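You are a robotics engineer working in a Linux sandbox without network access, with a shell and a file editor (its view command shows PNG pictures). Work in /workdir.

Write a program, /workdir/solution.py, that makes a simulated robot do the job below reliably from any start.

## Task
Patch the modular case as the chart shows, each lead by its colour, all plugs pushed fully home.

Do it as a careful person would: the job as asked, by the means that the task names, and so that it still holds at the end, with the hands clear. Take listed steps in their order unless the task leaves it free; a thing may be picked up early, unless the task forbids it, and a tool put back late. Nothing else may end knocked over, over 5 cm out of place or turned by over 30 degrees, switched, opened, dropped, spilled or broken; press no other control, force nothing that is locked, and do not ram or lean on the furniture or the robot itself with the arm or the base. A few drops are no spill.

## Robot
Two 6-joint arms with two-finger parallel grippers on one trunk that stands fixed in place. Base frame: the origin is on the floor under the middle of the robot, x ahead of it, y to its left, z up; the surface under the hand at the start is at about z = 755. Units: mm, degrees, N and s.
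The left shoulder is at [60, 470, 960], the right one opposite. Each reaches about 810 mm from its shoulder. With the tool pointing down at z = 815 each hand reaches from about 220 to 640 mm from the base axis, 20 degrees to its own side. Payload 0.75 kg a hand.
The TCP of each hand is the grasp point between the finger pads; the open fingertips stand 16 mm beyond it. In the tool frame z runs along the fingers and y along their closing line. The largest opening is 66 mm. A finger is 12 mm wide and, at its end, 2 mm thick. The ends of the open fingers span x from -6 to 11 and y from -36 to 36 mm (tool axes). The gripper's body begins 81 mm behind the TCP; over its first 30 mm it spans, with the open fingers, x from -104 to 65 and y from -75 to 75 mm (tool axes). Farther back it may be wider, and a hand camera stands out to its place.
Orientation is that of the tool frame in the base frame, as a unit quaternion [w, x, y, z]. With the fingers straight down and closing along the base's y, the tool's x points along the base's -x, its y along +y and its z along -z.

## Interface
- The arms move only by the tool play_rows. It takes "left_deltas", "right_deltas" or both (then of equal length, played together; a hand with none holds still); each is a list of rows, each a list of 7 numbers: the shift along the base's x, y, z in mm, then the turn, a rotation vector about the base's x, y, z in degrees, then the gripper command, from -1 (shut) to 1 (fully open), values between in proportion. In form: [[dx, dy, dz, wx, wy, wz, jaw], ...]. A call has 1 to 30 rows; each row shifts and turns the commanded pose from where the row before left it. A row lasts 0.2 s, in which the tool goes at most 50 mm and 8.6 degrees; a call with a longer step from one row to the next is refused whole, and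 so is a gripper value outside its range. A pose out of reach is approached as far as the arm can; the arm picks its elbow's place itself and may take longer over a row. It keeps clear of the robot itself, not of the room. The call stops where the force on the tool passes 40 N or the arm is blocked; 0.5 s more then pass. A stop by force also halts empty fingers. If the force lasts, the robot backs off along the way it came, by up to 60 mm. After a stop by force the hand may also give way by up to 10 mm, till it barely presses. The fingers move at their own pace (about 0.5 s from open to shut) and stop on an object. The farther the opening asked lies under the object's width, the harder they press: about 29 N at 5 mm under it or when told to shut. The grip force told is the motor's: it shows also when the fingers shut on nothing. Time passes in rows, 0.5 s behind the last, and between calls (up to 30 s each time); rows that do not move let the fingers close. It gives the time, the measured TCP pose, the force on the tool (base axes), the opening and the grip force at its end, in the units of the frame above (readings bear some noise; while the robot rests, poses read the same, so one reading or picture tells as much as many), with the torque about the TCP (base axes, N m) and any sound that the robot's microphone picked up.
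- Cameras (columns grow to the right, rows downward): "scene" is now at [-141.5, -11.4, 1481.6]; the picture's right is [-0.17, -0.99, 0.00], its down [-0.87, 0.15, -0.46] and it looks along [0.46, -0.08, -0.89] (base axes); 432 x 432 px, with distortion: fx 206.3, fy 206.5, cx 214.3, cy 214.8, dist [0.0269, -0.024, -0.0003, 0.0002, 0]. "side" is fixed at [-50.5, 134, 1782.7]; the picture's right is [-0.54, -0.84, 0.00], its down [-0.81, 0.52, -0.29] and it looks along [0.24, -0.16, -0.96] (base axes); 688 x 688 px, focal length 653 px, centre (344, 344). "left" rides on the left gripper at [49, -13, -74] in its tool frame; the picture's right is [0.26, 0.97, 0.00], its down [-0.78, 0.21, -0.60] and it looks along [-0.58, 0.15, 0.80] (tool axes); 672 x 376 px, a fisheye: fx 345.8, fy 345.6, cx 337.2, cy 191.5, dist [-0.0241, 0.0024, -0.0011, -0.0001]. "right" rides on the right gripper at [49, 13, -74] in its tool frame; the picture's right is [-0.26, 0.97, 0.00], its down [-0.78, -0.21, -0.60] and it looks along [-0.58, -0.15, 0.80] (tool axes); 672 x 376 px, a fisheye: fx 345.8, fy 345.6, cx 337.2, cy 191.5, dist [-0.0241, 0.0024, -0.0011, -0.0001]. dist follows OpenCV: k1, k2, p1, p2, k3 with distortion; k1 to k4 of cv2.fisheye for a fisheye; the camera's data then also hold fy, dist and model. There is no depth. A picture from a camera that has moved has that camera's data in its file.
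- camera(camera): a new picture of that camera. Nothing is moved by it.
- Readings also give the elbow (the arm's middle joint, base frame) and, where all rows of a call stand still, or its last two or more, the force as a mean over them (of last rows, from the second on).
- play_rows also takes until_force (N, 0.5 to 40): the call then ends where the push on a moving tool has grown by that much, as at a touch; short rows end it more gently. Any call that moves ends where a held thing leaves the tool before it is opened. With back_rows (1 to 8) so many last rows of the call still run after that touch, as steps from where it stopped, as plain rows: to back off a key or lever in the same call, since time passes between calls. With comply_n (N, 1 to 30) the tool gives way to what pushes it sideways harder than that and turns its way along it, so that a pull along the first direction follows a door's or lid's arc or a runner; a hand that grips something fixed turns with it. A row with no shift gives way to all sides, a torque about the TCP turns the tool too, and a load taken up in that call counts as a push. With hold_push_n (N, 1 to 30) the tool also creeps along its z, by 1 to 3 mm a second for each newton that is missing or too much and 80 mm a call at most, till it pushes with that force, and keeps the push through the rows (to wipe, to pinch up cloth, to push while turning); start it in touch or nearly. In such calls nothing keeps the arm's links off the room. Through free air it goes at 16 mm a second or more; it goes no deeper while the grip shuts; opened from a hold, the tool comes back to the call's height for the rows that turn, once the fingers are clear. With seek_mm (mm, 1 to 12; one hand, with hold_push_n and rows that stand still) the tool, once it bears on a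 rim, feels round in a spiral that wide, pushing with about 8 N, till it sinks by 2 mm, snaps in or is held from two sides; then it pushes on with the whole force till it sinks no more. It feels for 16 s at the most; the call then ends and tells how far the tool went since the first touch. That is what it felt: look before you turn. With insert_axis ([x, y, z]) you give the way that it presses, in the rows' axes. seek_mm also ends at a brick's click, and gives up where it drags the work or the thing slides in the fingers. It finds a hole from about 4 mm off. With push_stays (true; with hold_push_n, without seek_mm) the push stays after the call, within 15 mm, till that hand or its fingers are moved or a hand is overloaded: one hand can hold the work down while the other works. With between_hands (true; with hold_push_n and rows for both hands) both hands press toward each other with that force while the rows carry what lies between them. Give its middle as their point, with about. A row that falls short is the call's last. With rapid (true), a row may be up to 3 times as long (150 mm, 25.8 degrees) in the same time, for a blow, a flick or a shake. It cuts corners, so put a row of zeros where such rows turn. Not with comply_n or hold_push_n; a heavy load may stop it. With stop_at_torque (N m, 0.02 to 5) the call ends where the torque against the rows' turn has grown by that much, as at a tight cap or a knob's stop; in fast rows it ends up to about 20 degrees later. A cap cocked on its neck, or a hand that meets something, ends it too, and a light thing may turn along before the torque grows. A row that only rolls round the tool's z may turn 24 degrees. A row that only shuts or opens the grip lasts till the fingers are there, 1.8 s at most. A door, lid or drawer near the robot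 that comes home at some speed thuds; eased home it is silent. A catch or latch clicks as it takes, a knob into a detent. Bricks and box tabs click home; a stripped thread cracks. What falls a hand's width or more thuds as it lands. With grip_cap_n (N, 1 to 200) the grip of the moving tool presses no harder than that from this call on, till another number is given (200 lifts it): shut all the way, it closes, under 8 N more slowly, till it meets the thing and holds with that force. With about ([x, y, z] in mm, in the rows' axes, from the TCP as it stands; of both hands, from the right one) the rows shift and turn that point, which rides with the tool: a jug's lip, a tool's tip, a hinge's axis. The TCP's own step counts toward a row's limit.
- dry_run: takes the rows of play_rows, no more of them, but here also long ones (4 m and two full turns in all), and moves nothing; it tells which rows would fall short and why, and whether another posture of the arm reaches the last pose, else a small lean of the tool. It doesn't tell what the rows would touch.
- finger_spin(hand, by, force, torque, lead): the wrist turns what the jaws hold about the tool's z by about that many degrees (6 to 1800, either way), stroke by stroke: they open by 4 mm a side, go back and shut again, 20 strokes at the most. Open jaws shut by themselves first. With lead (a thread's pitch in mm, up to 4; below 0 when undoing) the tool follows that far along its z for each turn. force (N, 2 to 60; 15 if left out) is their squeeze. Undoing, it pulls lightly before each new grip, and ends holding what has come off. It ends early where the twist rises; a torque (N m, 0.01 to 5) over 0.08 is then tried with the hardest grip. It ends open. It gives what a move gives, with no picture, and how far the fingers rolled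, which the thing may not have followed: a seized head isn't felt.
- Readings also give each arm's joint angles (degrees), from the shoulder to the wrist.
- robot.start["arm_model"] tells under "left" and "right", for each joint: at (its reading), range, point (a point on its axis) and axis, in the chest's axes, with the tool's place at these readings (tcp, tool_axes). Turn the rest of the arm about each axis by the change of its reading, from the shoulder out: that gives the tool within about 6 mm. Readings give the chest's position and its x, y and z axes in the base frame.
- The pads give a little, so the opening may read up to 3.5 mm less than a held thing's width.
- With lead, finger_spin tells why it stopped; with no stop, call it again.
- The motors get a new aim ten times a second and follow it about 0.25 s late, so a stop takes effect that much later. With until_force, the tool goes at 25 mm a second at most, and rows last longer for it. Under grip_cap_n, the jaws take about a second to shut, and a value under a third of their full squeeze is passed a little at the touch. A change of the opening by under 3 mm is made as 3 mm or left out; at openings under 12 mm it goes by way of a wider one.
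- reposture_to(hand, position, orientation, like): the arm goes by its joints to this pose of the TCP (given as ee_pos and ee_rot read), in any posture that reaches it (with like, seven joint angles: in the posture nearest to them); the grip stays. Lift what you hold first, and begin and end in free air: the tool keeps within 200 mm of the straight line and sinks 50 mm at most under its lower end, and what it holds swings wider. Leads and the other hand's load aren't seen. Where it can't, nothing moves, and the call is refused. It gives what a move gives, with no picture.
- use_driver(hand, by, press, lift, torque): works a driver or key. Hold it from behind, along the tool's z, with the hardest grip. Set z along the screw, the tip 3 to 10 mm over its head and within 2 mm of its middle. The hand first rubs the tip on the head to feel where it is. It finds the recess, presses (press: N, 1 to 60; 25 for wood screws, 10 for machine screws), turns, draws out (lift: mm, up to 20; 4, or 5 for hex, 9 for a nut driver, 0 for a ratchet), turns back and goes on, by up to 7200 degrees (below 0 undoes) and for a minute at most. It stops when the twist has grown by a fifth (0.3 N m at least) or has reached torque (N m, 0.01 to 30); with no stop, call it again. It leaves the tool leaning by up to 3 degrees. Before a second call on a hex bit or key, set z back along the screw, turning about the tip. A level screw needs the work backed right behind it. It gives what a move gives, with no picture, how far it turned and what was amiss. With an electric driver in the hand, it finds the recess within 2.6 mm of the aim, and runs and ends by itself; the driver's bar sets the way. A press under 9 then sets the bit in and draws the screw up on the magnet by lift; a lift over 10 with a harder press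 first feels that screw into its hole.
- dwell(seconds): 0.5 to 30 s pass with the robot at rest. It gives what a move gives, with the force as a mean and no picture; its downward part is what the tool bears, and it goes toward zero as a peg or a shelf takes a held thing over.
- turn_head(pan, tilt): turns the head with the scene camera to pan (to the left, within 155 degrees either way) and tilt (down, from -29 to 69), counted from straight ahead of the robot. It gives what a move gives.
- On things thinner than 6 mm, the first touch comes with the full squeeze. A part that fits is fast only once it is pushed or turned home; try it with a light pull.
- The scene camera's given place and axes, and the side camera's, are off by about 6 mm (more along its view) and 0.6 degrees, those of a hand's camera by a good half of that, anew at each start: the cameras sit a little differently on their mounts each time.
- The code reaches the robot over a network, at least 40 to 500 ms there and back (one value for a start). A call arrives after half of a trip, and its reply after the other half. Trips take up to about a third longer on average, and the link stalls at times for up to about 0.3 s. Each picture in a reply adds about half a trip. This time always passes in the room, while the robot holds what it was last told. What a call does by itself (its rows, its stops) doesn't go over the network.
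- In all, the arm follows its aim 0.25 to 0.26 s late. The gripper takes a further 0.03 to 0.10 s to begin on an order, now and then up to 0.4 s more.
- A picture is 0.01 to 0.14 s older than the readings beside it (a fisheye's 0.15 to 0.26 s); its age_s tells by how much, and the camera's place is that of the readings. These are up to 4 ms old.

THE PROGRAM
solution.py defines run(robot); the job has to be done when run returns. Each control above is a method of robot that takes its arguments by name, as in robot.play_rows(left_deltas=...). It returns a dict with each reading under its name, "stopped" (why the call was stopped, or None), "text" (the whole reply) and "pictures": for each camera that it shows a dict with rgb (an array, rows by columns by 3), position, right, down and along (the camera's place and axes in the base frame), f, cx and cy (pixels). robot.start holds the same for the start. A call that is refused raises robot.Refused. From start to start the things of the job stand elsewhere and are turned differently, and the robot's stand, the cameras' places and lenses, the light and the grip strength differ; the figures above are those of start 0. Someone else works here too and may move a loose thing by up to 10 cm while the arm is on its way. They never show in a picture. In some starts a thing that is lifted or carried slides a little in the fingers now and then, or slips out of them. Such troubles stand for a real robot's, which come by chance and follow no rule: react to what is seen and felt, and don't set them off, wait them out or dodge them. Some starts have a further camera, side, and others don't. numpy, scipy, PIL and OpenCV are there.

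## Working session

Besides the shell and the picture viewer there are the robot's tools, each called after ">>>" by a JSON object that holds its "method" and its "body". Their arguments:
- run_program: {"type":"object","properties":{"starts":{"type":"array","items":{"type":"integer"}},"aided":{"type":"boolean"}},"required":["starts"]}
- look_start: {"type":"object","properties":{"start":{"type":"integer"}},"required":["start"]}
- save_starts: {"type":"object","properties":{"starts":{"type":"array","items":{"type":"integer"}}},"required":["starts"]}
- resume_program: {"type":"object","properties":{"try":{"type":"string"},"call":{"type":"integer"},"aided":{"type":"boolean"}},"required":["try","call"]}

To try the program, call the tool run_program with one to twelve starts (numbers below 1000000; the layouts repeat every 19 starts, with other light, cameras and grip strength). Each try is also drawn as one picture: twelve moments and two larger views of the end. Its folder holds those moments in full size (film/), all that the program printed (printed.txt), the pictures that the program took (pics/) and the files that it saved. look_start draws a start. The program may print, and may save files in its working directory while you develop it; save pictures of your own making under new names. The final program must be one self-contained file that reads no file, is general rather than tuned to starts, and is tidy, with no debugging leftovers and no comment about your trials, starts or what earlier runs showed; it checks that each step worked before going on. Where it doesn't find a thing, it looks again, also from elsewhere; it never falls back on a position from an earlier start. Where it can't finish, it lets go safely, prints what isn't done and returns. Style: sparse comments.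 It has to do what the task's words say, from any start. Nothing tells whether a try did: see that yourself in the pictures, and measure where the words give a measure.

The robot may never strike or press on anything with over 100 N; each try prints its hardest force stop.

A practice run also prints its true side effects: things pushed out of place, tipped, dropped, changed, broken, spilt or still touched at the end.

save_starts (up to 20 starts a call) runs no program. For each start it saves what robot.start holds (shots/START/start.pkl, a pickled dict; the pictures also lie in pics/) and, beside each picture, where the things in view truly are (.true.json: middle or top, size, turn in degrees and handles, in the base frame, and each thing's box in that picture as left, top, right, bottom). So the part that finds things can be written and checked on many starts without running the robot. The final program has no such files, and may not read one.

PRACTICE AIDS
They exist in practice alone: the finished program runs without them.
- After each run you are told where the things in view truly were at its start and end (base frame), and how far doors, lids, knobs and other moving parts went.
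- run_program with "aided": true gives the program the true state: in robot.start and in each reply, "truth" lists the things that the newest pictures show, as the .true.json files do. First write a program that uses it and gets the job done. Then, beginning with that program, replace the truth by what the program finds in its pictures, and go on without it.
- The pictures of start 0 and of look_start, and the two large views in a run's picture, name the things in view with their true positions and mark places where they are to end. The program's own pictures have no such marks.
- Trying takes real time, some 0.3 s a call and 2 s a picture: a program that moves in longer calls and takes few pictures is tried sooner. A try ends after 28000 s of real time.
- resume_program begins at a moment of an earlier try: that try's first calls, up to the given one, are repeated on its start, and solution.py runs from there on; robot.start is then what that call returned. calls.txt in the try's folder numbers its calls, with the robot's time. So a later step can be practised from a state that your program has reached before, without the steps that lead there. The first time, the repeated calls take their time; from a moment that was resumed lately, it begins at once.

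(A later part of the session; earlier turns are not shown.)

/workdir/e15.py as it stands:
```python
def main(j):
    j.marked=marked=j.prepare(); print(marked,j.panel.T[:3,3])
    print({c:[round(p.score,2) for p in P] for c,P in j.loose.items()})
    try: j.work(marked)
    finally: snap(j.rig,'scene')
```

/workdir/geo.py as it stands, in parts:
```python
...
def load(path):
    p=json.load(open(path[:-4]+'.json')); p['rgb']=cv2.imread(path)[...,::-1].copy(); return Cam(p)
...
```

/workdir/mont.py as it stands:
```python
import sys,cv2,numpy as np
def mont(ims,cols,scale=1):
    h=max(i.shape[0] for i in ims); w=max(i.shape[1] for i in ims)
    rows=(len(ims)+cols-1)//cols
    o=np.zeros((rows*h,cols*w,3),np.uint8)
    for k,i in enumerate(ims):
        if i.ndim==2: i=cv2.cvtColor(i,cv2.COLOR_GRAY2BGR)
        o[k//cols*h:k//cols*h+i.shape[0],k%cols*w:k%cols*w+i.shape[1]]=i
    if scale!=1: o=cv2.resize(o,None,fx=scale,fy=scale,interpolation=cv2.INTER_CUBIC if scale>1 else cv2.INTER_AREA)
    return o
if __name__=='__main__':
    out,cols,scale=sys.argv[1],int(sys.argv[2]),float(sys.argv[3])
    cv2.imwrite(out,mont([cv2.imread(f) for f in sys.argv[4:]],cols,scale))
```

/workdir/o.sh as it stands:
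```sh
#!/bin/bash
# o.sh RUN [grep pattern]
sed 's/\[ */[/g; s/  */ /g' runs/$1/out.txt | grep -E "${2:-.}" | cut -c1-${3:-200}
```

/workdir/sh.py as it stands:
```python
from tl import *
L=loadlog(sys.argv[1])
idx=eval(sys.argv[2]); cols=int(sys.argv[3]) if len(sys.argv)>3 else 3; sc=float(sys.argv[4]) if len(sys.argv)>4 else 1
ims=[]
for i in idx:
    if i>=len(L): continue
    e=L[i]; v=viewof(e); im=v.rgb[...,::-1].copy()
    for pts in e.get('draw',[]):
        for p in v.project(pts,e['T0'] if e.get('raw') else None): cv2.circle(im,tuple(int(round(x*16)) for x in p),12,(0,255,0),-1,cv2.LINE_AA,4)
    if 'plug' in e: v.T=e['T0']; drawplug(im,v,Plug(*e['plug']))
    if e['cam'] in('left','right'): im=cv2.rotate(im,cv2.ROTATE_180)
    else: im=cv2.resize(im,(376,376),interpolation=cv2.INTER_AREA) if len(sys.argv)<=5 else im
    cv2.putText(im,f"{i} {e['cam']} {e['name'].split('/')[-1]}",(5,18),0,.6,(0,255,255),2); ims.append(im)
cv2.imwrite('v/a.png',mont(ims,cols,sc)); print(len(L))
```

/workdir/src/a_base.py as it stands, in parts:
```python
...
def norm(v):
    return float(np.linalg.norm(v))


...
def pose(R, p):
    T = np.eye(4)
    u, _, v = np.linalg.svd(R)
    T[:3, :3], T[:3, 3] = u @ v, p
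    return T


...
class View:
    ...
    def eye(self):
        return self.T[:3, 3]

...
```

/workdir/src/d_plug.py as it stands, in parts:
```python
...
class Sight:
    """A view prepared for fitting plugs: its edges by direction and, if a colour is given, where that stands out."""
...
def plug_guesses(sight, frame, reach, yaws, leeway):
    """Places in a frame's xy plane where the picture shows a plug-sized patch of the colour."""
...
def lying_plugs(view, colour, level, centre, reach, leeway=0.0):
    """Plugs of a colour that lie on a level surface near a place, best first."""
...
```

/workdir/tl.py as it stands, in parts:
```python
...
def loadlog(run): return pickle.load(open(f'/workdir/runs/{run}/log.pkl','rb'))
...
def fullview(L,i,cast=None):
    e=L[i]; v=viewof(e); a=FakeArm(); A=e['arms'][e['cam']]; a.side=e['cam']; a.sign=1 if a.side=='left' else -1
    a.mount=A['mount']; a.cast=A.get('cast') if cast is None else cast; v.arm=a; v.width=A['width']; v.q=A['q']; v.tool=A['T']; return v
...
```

```bash
cd /workdir && ./o.sh 016_start0 "push|lower" 120 | awk -F'[# ]' '$2>463 && $2<486'; ./o.sh 016_start7 "lower|drift" 120 | awk -F'[# ]' '$2>188 && $2<208';python3 - <<'E'
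from tl import *
L=loadlog('016_start7')
for i in (45,50,52,54,56): print(i,[t['centre'] for t in L[i]['truth'] if t['name']=='orange modular plug'])
L=loadlog('016_start12')
for i in (20,21):
    v=fullview(L,i); s=Sight(v,'orange'); c=np.array([549,274,764.]); 
    for reach in (15,40):
        fr=pose(np.eye(3),c); print(i,L[i]['name'],reach,[(g.centre,g.axis) for g in plug_guesses(s,fr,reach,range(0,360,12),0.25)],[(p.score,p.centre) for p in lying_plugs(v,'orange',757,c,reach,0.25)])
E
python3 sh.py 016_start0 "[105,107,110,len(L)-1]" 2 0.9; cp v/a.png v/b.png; python3 sh.py 016_start7 "[49,50]" 2 0.9; python3 -c "
import cv2,numpy as np
a=cv2.imread('v/a.png');b=cv2.imread('v/b.png');cv2.imwrite('v/a.png',np.vstack([b,a]))"
```

```text
#466 t=574 p106 lower 6 [0.1 0.7 7. ] [2.3 2.7 5.1] [-1. 1. 1. 1. -1. -1.]
#467 t=575 p106 lower 3 [-0.7 0. 2.8] [2.6 1.9 5.1] [-1. 1. 1. 1. -1. -1.]
#468 t=576 p106 lower 2 [1.4 1.3 1.8] [-1. -1.8 2.6] [1. 1. -1. -1. -1. 1.]
#469 t=576 p106 lower 1.5 [-0.2 0. 1.3] [-5.9 -3.7 1.8] [1. 1. -1. -1. 1. 1.]
#470 t=578 p106 lower -6 [-0.7 -0.1 -3.8] [0.4 -0.5 8.8] [-1. 1. 1. 1. -1. -1.]
#473 t=580 p107 push 7 2.0 [-0.4 1.7 -3.9] [-5. -5. 10.8] 
#474 t=581 p107 push 7 5.0 [-0.3 1.6 -3.9] [-5.7 -4.3 13.2] 
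#475 t=582 p107 push 7 8.0 [0.4 0.4 -4.3] [-0.6 -3.8 17.7] 
#476 t=583 p107 push 7 11.0 [0.8 -0.1 -4.6] [0.6 -1.3 21.1] 
#477 t=584 p107 push 8 14.0 [2.9 -4.4 -8.3] [-1.2 -6.4 22.3] 
#478 t=585 p107 push 11 14.0 [4.4 -5.4 -10.9] [3. -6.5 25.8] 
#479 t=586 p107 push 14 14.0 [4.8 -8.5 -15.8] [4.5 -5. 24. ] 
#480 t=587 p107 push 19 14.0 [6.6 -10.7 -21.1] [0.4 -11.6 21.3] 
#481 t=588 p107 push 24 14.0 [7.3 -11.3 -25.6] [1.9 -11. 24.4] 
#482 t=589 p107 push 29 14.0 [8.6 -11.8 -29.5] [3. -12.1 26. ] 
#483 t=590 p107 push 32 14.0 [10.2 -13.2 -32.8] [6.2 -11.5 26.8] 
#484 t=591 p107 push 36 14.0 [11.5 -15.5 -39.4] [9.5 -8.7 23.9] 
#189 t=287 p48 drift 0 [0. 0. 0.]
#190 t=289 p48 lower 10 [0.4 0.1 9.5] [1.6 -1.8 6.2] [1. 1. 1. 1. -1. -1.]
#192 t=290 p49 drift 0 [0. 0. 0.]
#193 t=293 p49 lower 6 [-0.4 -0.2 6.8] [1.9 0.2 6.8] [-1. 1. 1. 1. -1. -1.]
#194 t=294 p49 lower 3 [0.1 0.1 2.8] [1.5 -0.9 5. ] [-1. 1. 1. 1. -1. -1.]
#195 t=295 p49 lower -6 [1.8 2.9 -2.3] [-1.4 1.9 16.7] [-1. 1. 1. 1. -1. -1.]
#198 t=298 p50 lower 10 [2.4 0.7 14.7] [10.4 1.5 -2.5] [-1. -1. 1. 1. 1. -1.]
#200 t=300 p51 drift 0 [0. 0. 0.]
#201 t=302 p51 lower 6 [-2.9 -0.1 3. ] [2.5 -1.9 5.1] [1. 1. 1. 1. -1. -1.]
#202 t=303 p51 lower 3 [-2.3 -0.2 1.7] [-1.6 -2.8 4.8] [1. 1. 1. 1. -1. -1.]
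#203 t=304 p51 lower 2 [0. 0.7 0.3] [2.4 0.1 6.3] [-1. 1. 1. 1. -1. -1.]
#204 t=305 p51 lower 1.5 [0.4 0.1 4.7] [3. -2.1 -6.5] [-1. -1. -1. -1. 1. 1.]
#205 t=306 p51 lower -6 [2.1 2.6 -2.9] [-4.7 -0.4 19.5] [-1. 1. 1. 1. -1. -1.]
45 [[285.0, -190.0, 812.0], [284.0, -150.0, 829.0]]
50 [[276.0, -215.0, 812.0], [285.0, -349.0, 842.0]]
52 [[276.0, -215.0, 812.0], [285.0, -349.0, 842.0]]
54 [[276.0, -215.0, 812.0], [284.0, -349.0, 842.0]]
56 [[276.0, -214.0, 812.0], [285.0, -348.0, 842.0]]
20 patch/advance/fetch 15 [(array([548.49, 269.83, 764.  ]), array([ 0.1 , -0.99,  0.  ]))] [(0.5775723014951673, array([548.53, 270.47, 763.43]))]
20 patch/advance/fetch 40 [(array([549.26, 270.31, 764.  ]), array([ 0.1 , -0.99,  0.  ])), (array([513.64, 263.34, 764.  ]), array([-0.98,  0.21,  0.  ])), (array([550.16, 308.82, 764.  ]), array([0.1 , 0.99, 0.  ])), (array([533.3 , 242.11, 764.  ]), array([ 0.67, -0.74,  0.  ])), (array([524.64, 302.68, 764.  ]), array([-0.67,  0.74,  0.  ]))] [(0.577591249445543, array([548.54, 270.47, 763.43]))]
21 patch/advance/fetch 15 [(array([548.15, 266.93, 764.  ]), array([0.1 , 0.99, 0.  ]))] [(0.5589733007254518, array([548.34, 270.54, 763.36]))]
21 patch/advance/fetch 40 [(array([547.68, 270.41, 764.  ]), array([-0.1 , -0.99,  0.  ])), (array([514.26, 261.58, 764.  ]), array([-1.,  0.,  0.])), (array([525.28, 306.5 , 764.  ]), array([ 0.1 , -0.99,  0.  ]))] [(0.5596382872635456, array([548.34, 270.53, 763.32]))]
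123
86
```

View /workdir/v/a.png

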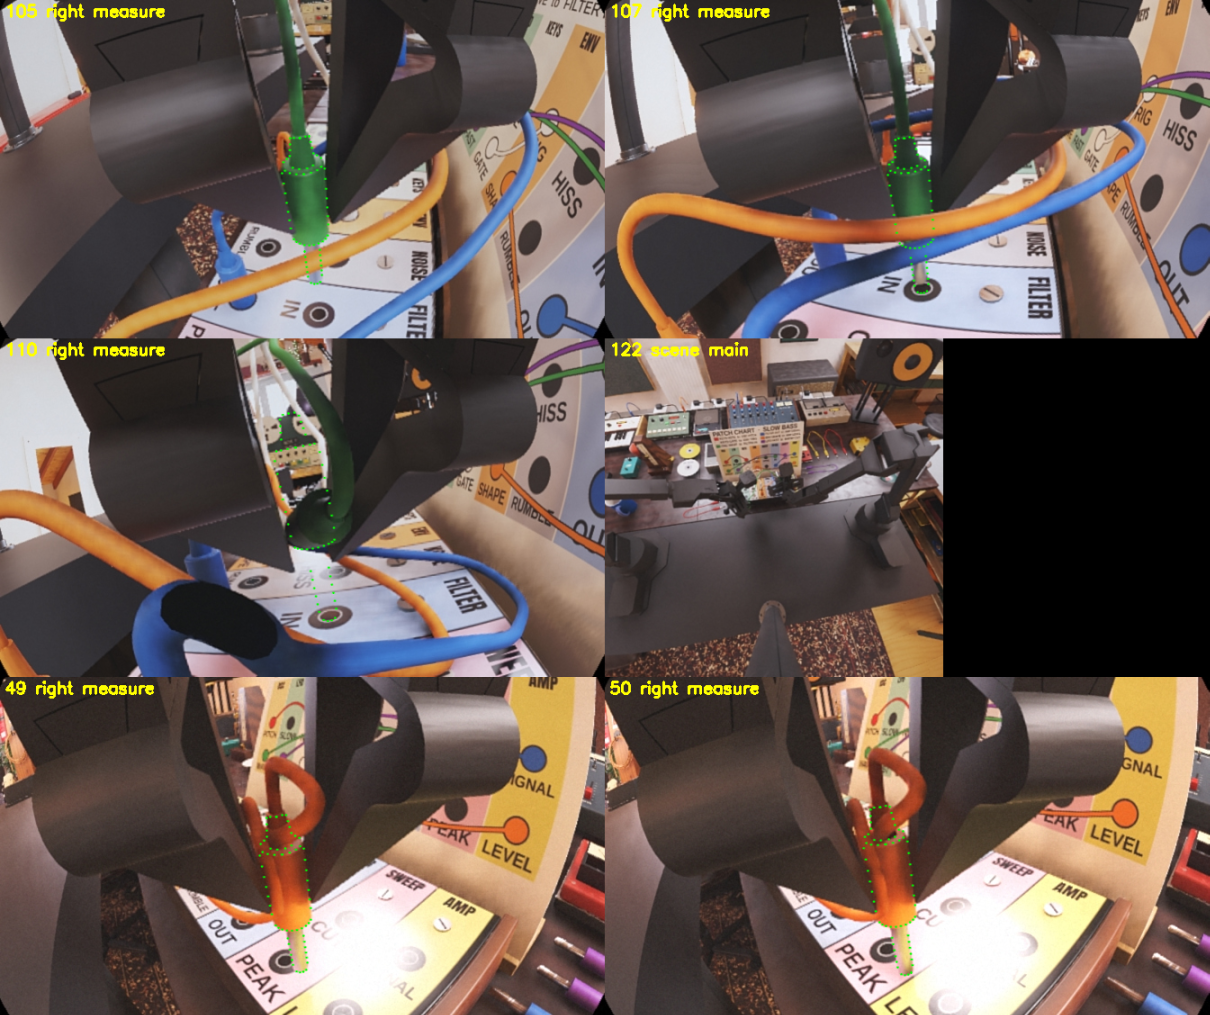

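```bash
cd /workdir && python3 - <<'E'
from tl import *
L=loadlog('016_start7')
for i in range(44,50): print(i,L[i]['call'],L[i]['name'].split('/')[-2:],[(t['name'][:14],t['centre'],t.get('yaw')) for t in L[i]['truth'] if t['name']=='orange modular plug' or 'case' in t['name']])
print(sorted({t['name'] for e in L for t in e['truth'] or []}))
C=pickle.load(open('runs/016_start7/calls.pkl','rb'))
for n,name,kw,R in C[171:188]:
    if name=='play_rows': print(n,R['right_ee_pos'],R['right_gripper_width'],R['right_ft_force'],R['right_moment'])
E
python3 sh.py 016_start7 "[45,46,47,48]" 2 0.9; ./o.sh 016_start12 "." 150 | sed -n 6,12p; python3 - <<'E'
from tl import *
L=loadlog('016_start12'); print([(i,e['name'].split('/')[-1]) for i,e in enumerate(L)][19:])
E
```

```text
44 167 ['insert', 'measure'] [('orange modular', [285.0, -190.0, 812.0], -9.0), ('orange modular', [284.0, -150.0, 829.0], 104.0)]
45 171 ['advance', 'insert'] [('orange modular', [285.0, -190.0, 812.0], -9.0), ('orange modular', [284.0, -150.0, 829.0], 104.0)]
46 177 ['advance', 'unplug'] [('orange modular', [285.0, -190.0, 812.0], -9.0), ('orange modular', [284.0, -150.0, 829.0], 104.0)]
47 185 ['unplug', 'measure'] [('orange modular', [285.0, -190.0, 812.0], -9.0), ('orange modular', [287.0, -147.0, 926.0], 103.0)]
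48 189 ['enter', 'measure'] [('orange modular', [276.0, -215.0, 812.0], -4.0), ('orange modular', [286.0, -358.0, 865.0], 83.0)]
49 192 ['enter', 'measure'] [('orange modular', [276.0, -215.0, 812.0], -4.0), ('orange modular', [284.0, -351.0, 852.0], 84.0)]
['blue modular lead', 'blue modular plug', 'green modular lead', 'green modular plug', 'orange modular lead', 'orange modular plug', 'purple modular lead', 'red modular lead', 'red modular plug', 'white modular lead', 'white modular plug']
172 [282.9, -254.8, 981.8] 25.6 [-0.5, 1.3, -8.2] [0.2, -0.17, -0.1]
173 [226.0, -325.6, 1053.8] 25.6 [1.9, -0.3, -7.6] [0.2, -0.13, 0.0]
174 [284.6, -219.2, 981.6] 28.6 [-7.5, -5.6, -2.2] [-0.18, 0.17, 0.15]
175 [287.4, -172.8, 893.1] 28.6 [2.5, 1.0, 5.5] [-0.15, 0.18, 0.16]
178 [285.6, -160.7, 863.2] 28.6 [-4.1, -4.0, 4.1] [-0.13, 0.18, 0.23]
179 [285.1, -158.2, 855.4] 28.6 [-7.1, -7.1, 2.1] [-0.12, 0.13, 0.15]
180 [286.4, -156.4, 853.4] 28.6 [-8.1, -6.1, 2.9] [-0.04, -0.05, -0.01]
181 [287.5, -156.3, 853.3] 12.4 [-4.6, -6.2, 4.5] [-0.27, 0.22, 0.21]
182 [287.9, -155.2, 880.9] 12.6 [-1.0, -1.3, -8.4] [0.14, -0.2, -0.14]
183 [288.0, -152.0, 950.9] 12.6 [0.1, -0.9, -8.2] [0.18, -0.16, -0.14]
186 [280.5, -346.0, 974.9] 12.6 [11.0, 13.1, -6.2] [0.32, -0.27, -0.3]
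187 [287.6, -363.3, 890.8] 12.6 [1.8, 0.2, 5.9] [-0.02, 0.2, 0.19]
86
orange lead: the plug is no longer where it was seen
#78 t=141 p21 state orange [] []
orange lead: the plug is no longer where it was seen
#95 t=179 p24 state orange [] []
orange lead: the plug is no longer where it was seen
#113 t=218 p27 state orange [] []
orange lead: the plug is no longer where it was seen
[(19, 'survey'), (20, 'fetch'), (21, 'fetch'), (22, 'survey'), (23, 'fetch'), (24, 'fetch'), (25, 'survey'), (26, 'fetch'), (27, 'fetch'), (28, 'survey'), (29, 'fetch'), (30, 'fetch'), (31, 'main')]
```

View /workdir/v/a.png

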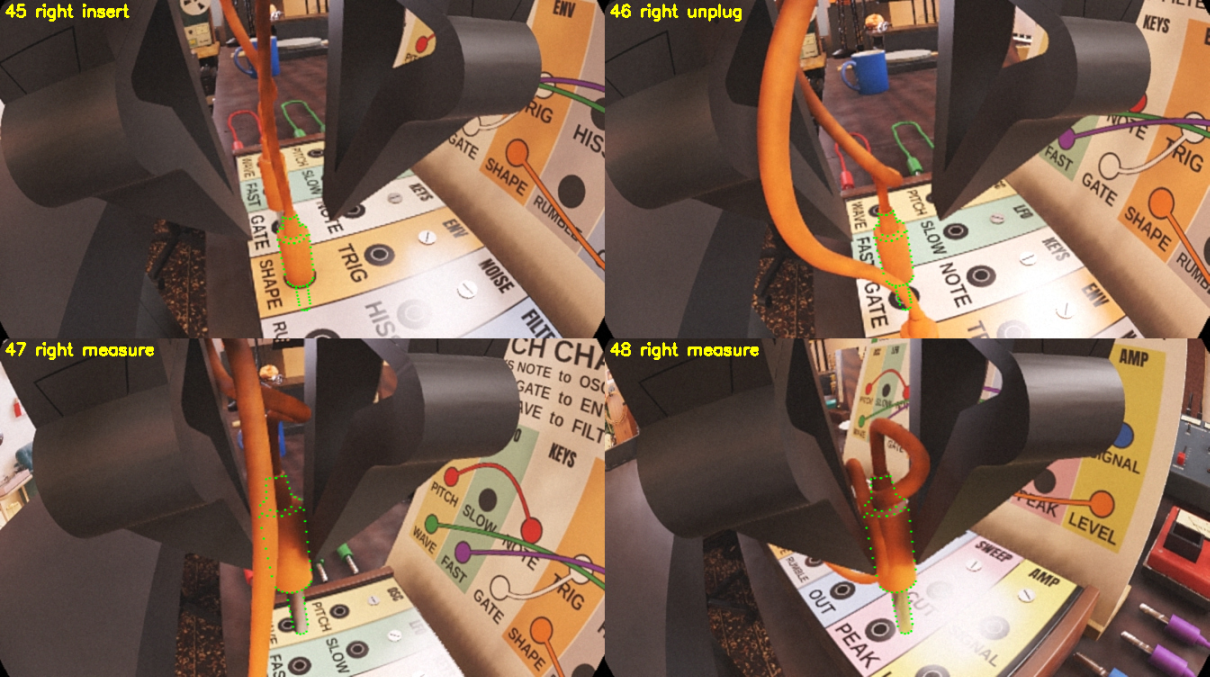

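```bash
cd /workdir && python3 - <<'E'
from tl import *
L=loadlog('016_start0'); last={}
for i,e in enumerate(L):
    for t in e['truth'] or []:
        if t['name'] in('orange modular lead','blue modular lead','white modular lead') and i>34:
            c=np.array(t['centre'])
            if t['name'] not in last or norm(c-last[t['name']])>12:
                last[t['name']]=c; print(i,e['call'],e['name'].split('/')[-2:],t['name'][:5],c,t['size'])
t=[t for t in L[-1]['truth'] if 'lead' in t['name']]
for x in t:
    if x['name'][0] in 'owb': print(x['name'],x.get('corners'))
print([t for t in L[107]['truth'] if t['name']=='green modular plug'])
E
./o.sh 016_start0 "p107|p106" 170 | grep -v -E "push|lower"
```

```text
#465 t=572 p106 held r 0.52 n1 slant 35.3 c=[-3.4 -0.4 17.7] tip=[22.6 1.8 54.3] (alone 0.52 35.3 0.0) w=12.4 | T z=853 err=[2.9 -0.1 -3.4] tilt 12.5/0 dir 12.5
#465 t=572 p106 drift 8 [0.1 0.4 -0.1]
#472 t=579 p107 held r 0.43 n2 slant 30.9 c=[-2.7 -0.4 17.2] tip=[20.4 0.5 55.8] (alone 0.46 24.7 4.2) w=12.4 | T z=841 err=[2.9 0.7 -2.6] tilt 4.9/12
#472 t=579 p107 entered 3.6693981832177087
#487 t=597 p107 state green ['l', 'r'] []
#487 t=597 p107 insert right green (1, 5) 110 18.0 TrueTraceback (most recent call last):
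  File "<stdin>", line 8, in <module>
KeyError: 'size'
```

```bash
cd /workdir && wc -l src/*.py dev.py tl.py sh.py e15.py && cat src/a_base.py src/b_panel.py
```

```text
  184 src/a_base.py
  185 src/b_panel.py
  267 src/c_arm.py
  228 src/d_plug.py
   55 src/e_chart.py
   66 src/f_site.py
  436 src/g_job.py
   98 dev.py
   30 tl.py
   14 sh.py
    5 e15.py
 1568 total
import copy
import itertools

import cv2
import numpy as np
from scipy.spatial.transform import Rotation

SIDES = ("left", "right")
UP = np.array([0.0, 0.0, 1.0])
RANDOM = np.random.default_rng(0)


class Setback(Exception):
    """A step did not work; the state of the job says how to go on."""


def unit(v):
    v = np.asarray(v, float)
    return v / np.maximum(np.linalg.norm(v, axis=-1, keepdims=True), 1e-12)


def norm(v):
    return float(np.linalg.norm(v))


def turn(degrees):
    return Rotation.from_rotvec(np.radians(degrees)).as_matrix()


def turn_of(R):
    return np.degrees(Rotation.from_matrix(R).as_rotvec())


def angle(a, b):
    return float(np.degrees(np.arccos(np.clip(unit(a) @ unit(b), -1, 1))))


def pose(R, p):
    T = np.eye(4)
    u, _, v = np.linalg.svd(R)
    T[:3, :3], T[:3, 3] = u @ v, p
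    return T


def inv(T):
    return pose(T[:3, :3].T, -T[:3, :3].T @ T[:3, 3])


def apply(T, points):
    return np.asarray(points, float) @ T[:3, :3].T + T[:3, 3]


def nudged(T, step):
    """T shifted by step[:3] and turned about its own origin by step[3:]."""
    return pose(turn(step[3:]) @ T[:3, :3], T[:3, 3] + step[:3])


def shifted(T, by):
    return pose(T[:3, :3], T[:3, 3] + by)


def gap(T, origin):
    return np.r_[T[:3, 3] - origin[:3, 3], turn_of(T[:3, :3] @ origin[:3, :3].T)]


def slopes(function, x, step=0.01):
    value = function(x)
    return value, np.stack([(function(x + d) - value) / step for d in np.eye(len(x)) * step], 1)


def search(rate, levers, first, size, seeds=1, rounds=9):
    """Cross-entropy search for the z (unit normal prior) with the best rate(z, tolerance in mm)."""
    count = len(levers)
    z = RANDOM.standard_normal((first, count))
    z = z[np.argsort(0.003 * (z ** 2).sum(1) - rate(z, norm(levers) / 2))]
    results = []
    while len(results) < seeds and len(z):
        mean, root = z[0], np.eye(count) * 0.6
        z = z[np.linalg.norm(z - mean, axis=1) > 1.2]
        for k in range(1, rounds + 1):
            tries = mean + RANDOM.standard_normal((size, count)) @ root.T
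            tolerance = norm(root * levers[:, None]) * min(0.4, 1 - k / rounds)
            best = tries[np.argsort(0.003 * (tries ** 2).sum(1) - rate(tries, tolerance))[:size // 10]]
            root = np.linalg.cholesky((best - mean).T @ (best - mean) / len(best) + 0.08 * root @ root.T)
            mean = best.mean(0)
        results.append((float(rate(mean[None], 0)[0]), mean))
    return max(results, key=lambda result: result[0])


class View:
    """A picture with its lens and its pose T (x right, y down, z ahead)."""

    def __init__(self, shot):
        self.rgb = np.ascontiguousarray(shot["rgb"][..., :3])
        self.T = pose(np.array([shot["right"], shot["down"], shot["along"]]).T, shot["position"])
        self.expected, self.slack, self.spread = self.T, (15.0, 4.0), None
        self.f = np.array([shot["f"], shot.get("fy", shot["f"])])
        self.c = np.array([shot["cx"], shot["cy"]])
        self.fisheye = shot.get("model") == "fisheye"
        k = list(shot.get("dist", [0] * 5))
        self.k = k[:4] if self.fisheye else [k[0], k[1], k[4], 0]

    @property
    def eye(self):
        return self.T[:3, 3]

    def _stretch(self, t):
        t2, k = t * t, self.k
        return 1 + t2 * (k[0] + t2 * (k[1] + t2 * (k[2] + t2 * k[3])))

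    def project(self, points, T=None):
        T = self.T if T is None else T
        X = (points - T[:3, 3]) @ T[:3, :3]
        r = np.maximum(np.hypot(X[..., 0], X[..., 1]), 1e-9)
        t = np.minimum(np.arctan2(r, X[..., 2]), 1.5 if self.fisheye else 1.05)
        t = t if self.fisheye else np.tan(t)
        return X[..., :2] * (t * self._stretch(t) / r)[..., None] * self.f + self.c

    def rays(self, pixels):
        m = (np.asarray(pixels, float) - self.c) / self.f
        t = d = np.maximum(np.linalg.norm(m, axis=-1, keepdims=True), 1e-9)
        for _ in range(6):
            t = d / self._stretch(t)
        t = t if self.fisheye else np.arctan(t)
        return np.concatenate([m * np.sin(t) / d, np.cos(t)], -1) @ self.T[:3, :3].T

    def inside(self, pixels, margin=2):
        size = np.array(self.rgb.shape[1::-1])
        return np.all((pixels >= margin) & (pixels <= size - 1 - margin), -1)

    def sample(self, pixels, image=None):
        image = self.rgb if image is None else image
        uv = np.asarray(pixels, np.float32)
        flat = uv.reshape(-1, uv.shape[-2], 2)
        out = cv2.remap(image, flat, None, cv2.INTER_LINEAR, borderMode=cv2.BORDER_REPLICATE)
        return out.reshape(uv.shape[:-1] + image.shape[2:])


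class Sheet:
    """A raster on the plane z = 0 of a frame: rows run along -x, columns along -y."""

    def __init__(self, T, x_range, y_range, step):
        self.T, self.step = T, step
        self.corner = np.array([x_range[1], y_range[1]], float)
        self.shape = (int((x_range[1] - x_range[0]) / step) + 1, int((y_range[1] - y_range[0]) / step) + 1)

    def world(self, cells):
        xy = self.corner - np.asarray(cells, float) * self.step
        return apply(self.T, np.concatenate([xy, np.zeros_like(xy[..., :1])], -1))

    def cell(self, xy):
        return (self.corner - np.asarray(xy, float)[..., :2]) / self.step

    def render(self, view, image=None):
        """The view laid onto the sheet, and where the view covers it."""
        rows, cols = (np.arange(n // 4 + 2) * 4 + 1.5 - 4 for n in np.add(self.shape, 4))
        uv = view.project(self.world(np.stack(np.meshgrid(rows, cols, indexing="ij"), -1)))
        uv = cv2.resize(uv.astype(np.float32), None, fx=4, fy=4)[4:4 + self.shape[0], 4:4 + self.shape[1]]
        return view.sample(uv, image), view.inside(uv)


def peaks(score, floor, apart, most):
    """Sub-pixel local maxima of a score map as (row, column, value), best first."""
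    top = (score >= cv2.dilate(score, np.ones((apart, apart), np.uint8))) & (score > floor)
    top[[0, -1]] = top[:, [0, -1]] = False
    r, c = np.nonzero(top)
    order = np.argsort(-score[r, c])[:most]
    r, c = r[order], c[order]
    s = score[r, c]
    dr = (score[r + 1, c] - score[r - 1, c]) / (2 * (2 * s - score[r + 1, c] - score[r - 1, c]) + 1e-9)
    dc = (score[r, c + 1] - score[r, c - 1]) / (2 * (2 * s - score[r, c + 1] - score[r, c - 1]) + 1e-9)
    return np.stack([r + dr, c + dc, s], 1)


def fit_view(view, points, pixels):
    """Sets the view's pose and its covariance so that the points fall on the pixels; gives the misses."""
    x, prior = np.zeros(6), np.diag(np.repeat(view.slack, 3) ** -2.0)
    for noise in (6.0, 4.0, 2.0, 1.0, 0.6, 0.6):
        miss, J = slopes(lambda x: (view.project(points, nudged(view.expected, x)) - pixels).ravel(), x)
        weighted = J.T / (noise ** 2 + 0.2 * miss ** 2)
        view.spread = np.linalg.inv(weighted @ J + prior)
        x -= view.spread @ (weighted @ miss + prior @ x)
    view.T = nudged(view.expected, x)
    return np.linalg.norm(view.project(points) - pixels, axis=1)


# The case's frame: origin mid-panel between the jack rows, x to the back, y to the left.
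JACKS = {(row, col): np.array([42.0 * row - 21, 140 - 40.0 * col, 0]) for row in (0, 1) for col in range(8)}
PANEL_X, PANEL_Y, CASE_HEIGHT = (-45.0, 77.0), 175.0, 51.0


def ring_template(step):
    n = int(round(10 / step))
    r = np.hypot(*np.mgrid[-n:n + 1, -n:n + 1]) * step
    shade = np.interp(r, [3.0, 3.9, 4.8, 7.3, 8.3], [0.05, 0.5, 0.2, 0.2, 1.0])
    return cv2.GaussianBlur(shade.astype(np.float32), (0, 0), 0.5 / step)


def grey(rgb):
    return cv2.cvtColor(rgb, cv2.COLOR_RGB2GRAY).astype(np.float32)


def find_rings(view, sheet, floor):
    rgb, seen = sheet.render(view)
    ring = ring_template(sheet.step)
    half = len(ring) // 2
    score = cv2.matchTemplate(grey(rgb), ring, cv2.TM_CCOEFF_NORMED)
    score *= cv2.erode(seen.astype(np.uint8), np.ones_like(ring, np.uint8))[half:-half, half:-half]
    found = peaks(score, floor, half, 60)
    return sheet.world(found[:, :2] + half), found[:, 2]


def band(image, fine, coarse):
    return cv2.GaussianBlur(image, (0, 0), fine) - cv2.GaussianBlur(image, (0, 0), coarse)


def find_case(view, height):
    """The case's frame from a far view (a bright panel with two rows of dark jacks), and the fit's score."""
    step = 2.0
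    model = Sheet(np.eye(4), (-64, 60), (-184, 184), step)
    xy = model.world(np.stack(np.indices(model.shape), -1))[..., :2]
    drawn = (xy[..., 0] > PANEL_X[0]) & (np.abs(xy[..., 1]) < 160)
    for jack in JACKS.values():
        drawn &= np.linalg.norm(xy - jack[:2], axis=-1) > 7.8
    drawn = band(drawn.astype(np.float32), 1.5, 8)
    image = np.log(grey(view.rgb) + 30)
    best = (0.0, None)
    for yaw in np.arange(-30, 30.1, 1.5):
        sheet = Sheet(pose(turn(UP * yaw), [0, 0, height]), (50, 850), (-750, 750), step)
        score = cv2.matchTemplate(band(sheet.render(view, image)[0], 0.7, 8), drawn, cv2.TM_CCOEFF_NORMED)
        for r, c, s in peaks(score, best[0], 9, 1):
            best = (s, pose(sheet.T[:3, :3], sheet.world(model.cell([0, 0]) + [r, c])))
    return best


def tints(rgb):
    r, g, b = np.moveaxis(np.log(rgb + 20.0), -1, 0)
    return np.stack([r - g, (r + g) / 2 - b], -1)


class Panel:
    """The case's front panel, used as a target from which cameras take their true pose."""

    def __init__(self, T, far_view):
        self.T = T
        self.coarse = self._sheet((-43, 75), (-280, 280), 4.0).render(far_view)[0]
        self.patches = []

    def _sheet(self, *extent):
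        return Sheet(self.T, *extent)

    @property
    def sheet(self):
        return self._sheet((-85, 115), (-210, 210), 0.5)

    def jack(self, key):
        return apply(self.T, JACKS[key])

    def _fit_rings(self, view, pixels, jacks, limits, around=None):
        for reach, limit in limits:
            rays = view.rays(pixels)
            rings = view.eye + rays * ((self.T[2, 3] - view.eye[2]) / rays[:, 2:])
            d = np.linalg.norm(jacks[:, None] - rings, axis=2)
            hit = (d.min(1) < limit) & (np.linalg.norm(jacks - (jacks if around is None else around), axis=1) < reach)
            if hit.sum() < 3:
                return 0
            miss = fit_view(view, jacks[hit], pixels[d.argmin(1)[hit]])
        return int((miss < 1.2).sum())

    def _likeness(self, view):
        rgb, seen = self._sheet((-43, 75), (-280, 280), 4.0).render(view, cv2.blur(view.rgb, (5, 5)))
        lit = seen & (grey(rgb) > 0.6 * np.percentile(grey(rgb), 90))
        if lit.sum() < 100:
            return -1.0
        near, far = (t - t.mean(0) for t in (tints(rgb)[lit], tints(self.coarse)[lit]))
        bright = grey(self.coarse) > 0.6 * np.percentile(grey(self.coarse), 90)
        return float(unit(near.ravel()) @ unit(far.ravel()) * bright[lit].mean())

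    def register(self, view):
        """Corrects a roughly known view by the jack rings, telling the columns apart by their colours."""
        prior = view.T
        rings = find_rings(view, self._sheet((-110, 130), (-260, 260), 1.0), 0.6)[0]
        pixels = view.project(rings)
        lattice = apply(self.T, [JACKS[row, 0] - [0, 40 * col, 0] for row in (0, 1) for col in range(-7, 15)])
        best = (6, None)
        for ring, key in itertools.product(rings[:6], ((0, 4), (1, 4))):
            view.T = view.expected = shifted(prior, self.jack(key) - ring)
            count = self._fit_rings(view, pixels, lattice, ((60, 9), (130, 7), (400, 5), (400, 2.5)), self.jack(key))
            if count > best[0]:
                best = (count, view.T)
            if best[0] >= 11:
                break
        scores = []
        for columns in range(-4, 5) if best[1] is not None else ():
            view.T = shifted(best[1], self.T[:3, 1] * 40 * columns)
            scores.append((self._likeness(view), columns, view.T))
        scores.sort(reverse=True)
        if scores and scores[0][0] > max(0.4, scores[1][0] + 0.15):
            view.T = view.expected = scores[0][2]
            pixels = view.project(find_rings(view, self.sheet, 0.55)[0])
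            count = self._fit_rings(view, pixels, apply(self.T, list(JACKS.values())), ((1, 3), (1, 2)))
            if count >= 7:
                return count
        view.T = view.expected = prior
        return 0

    def cast(self, views):
        """The panel's mean tint in these views, glare and print left out."""
        points = apply(self.T, [[x, JACKS[0, col][1], 0] for x in (0, 42, -40) for col in range(8)])
        pixels = [view.project(points) for view in views]
        rgb = np.array([view.sample(uv[None])[0] * view.inside(uv)[:, None] for view, uv in zip(views, pixels)], float)
        rgb = rgb.reshape(-1, 8, 3)
        plain = (rgb.max(2) < 245) & (rgb.min(2) > 80)
        return np.mean([np.median(tints(rgb[plain[:, col], col]), 0) for col in range(8) if plain[:, col].any()], 0)

    def learn(self, views):
        """Keeps, of each jack, label and title, the crispest look that two views agree on."""
        images = [(grey(rgb), seen) for rgb, seen in (self.sheet.render(v) for v in views)]
        spots = [(p[:2], (10, 10)) for p in JACKS.values()]
        spots += [(p[:2] - [15.5, dy], (6.5, 11)) for p in JACKS.values() for dy in (-8.5, 8.5)]
        spots += [(np.array([70.0, JACKS[0, col][1]]), (7, 16)) for col in range(8)]
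        self.patches = []
        for xy, size in spots:
            (r, c), (dr, dc) = np.round(self.sheet.cell(xy)).astype(int), np.divide(size, 0.5).astype(int)
            box = np.s_[r - dr:r + dr + 1, c - dc:c + dc + 1]
            cuts = [im[box] for im, seen in images if seen[box].all() and np.median(im[box]) > 60]
            pairs = [(cv2.matchTemplate(a, b, cv2.TM_CCOEFF_NORMED)[0, 0], a, b)
                     for a, b in itertools.combinations(cuts, 2)]
            pairs = [(s * min(a.std(), b.std()) ** 0.3, (a + b) / 2) for s, a, b in pairs if s > 0.75]
            if pairs:
                self.patches.append(((r, c), max(pairs, key=lambda e: e[0])[1]))
        return len(self.patches)

    def _matches(self, view, reach, most):
        rgb, seen = self.sheet.render(view)
        image, found = grey(rgb) * seen, []
        n = int(reach / self.sheet.step)
        for index, ((r, c), patch) in enumerate(self.patches):
            dr, dc = np.array(patch.shape) // 2
            r0, c0 = max(r - dr - n, 0), max(c - dc - n, 0)
            score = cv2.matchTemplate(image[r0:r + dr + n + 1, c0:c + dc + n + 1], patch, cv2.TM_CCOEFF_NORMED)
            found += [(index, r, c, r0 + dr + pr, c0 + dc + pc, s) for pr, pc, s in peaks(score, 0.62, 9, most)]
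        return np.array(found).reshape(-1, 6)

    def _refit(self, view, found):
        return fit_view(view, self.sheet.world(found[:, 1:3]), view.project(self.sheet.world(found[:, 3:5])))

    def locate(self, view, reach=28):
        """Corrects the view's pose by the panel; gives the number of patches that agree (0: not found)."""
        prior = view.T
        found = self._matches(view, reach, 3)
        if len(found) >= 6:
            shift = found[:, 3:5] - found[:, 1:3]
            apart = np.linalg.norm(found[:, None, 1:3] - found[:, 1:3], axis=2)
            differ = np.linalg.norm(shift[:, None] - shift, axis=2) / (4 + 0.08 * apart)
            votes = np.maximum(1 - differ ** 2, 0) * (found[:, 5] - 0.5)
            found = found[differ[votes.sum(1).argmax()] < 1]
            for reach in (5, 2):
                if len(found) < 6:
                    break
                self._refit(view, found)
                found = self._matches(view, reach, 1)
            else:
                if len(found) >= 6:
                    agree = self._refit(view, found) < 1.5
                    if agree.sum() >= 7 and np.ptp(found[agree, 1]) > 25 and np.ptp(found[agree, 2]) > 100:
                        return int(agree.sum())
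        view.T = prior
        return 0
```

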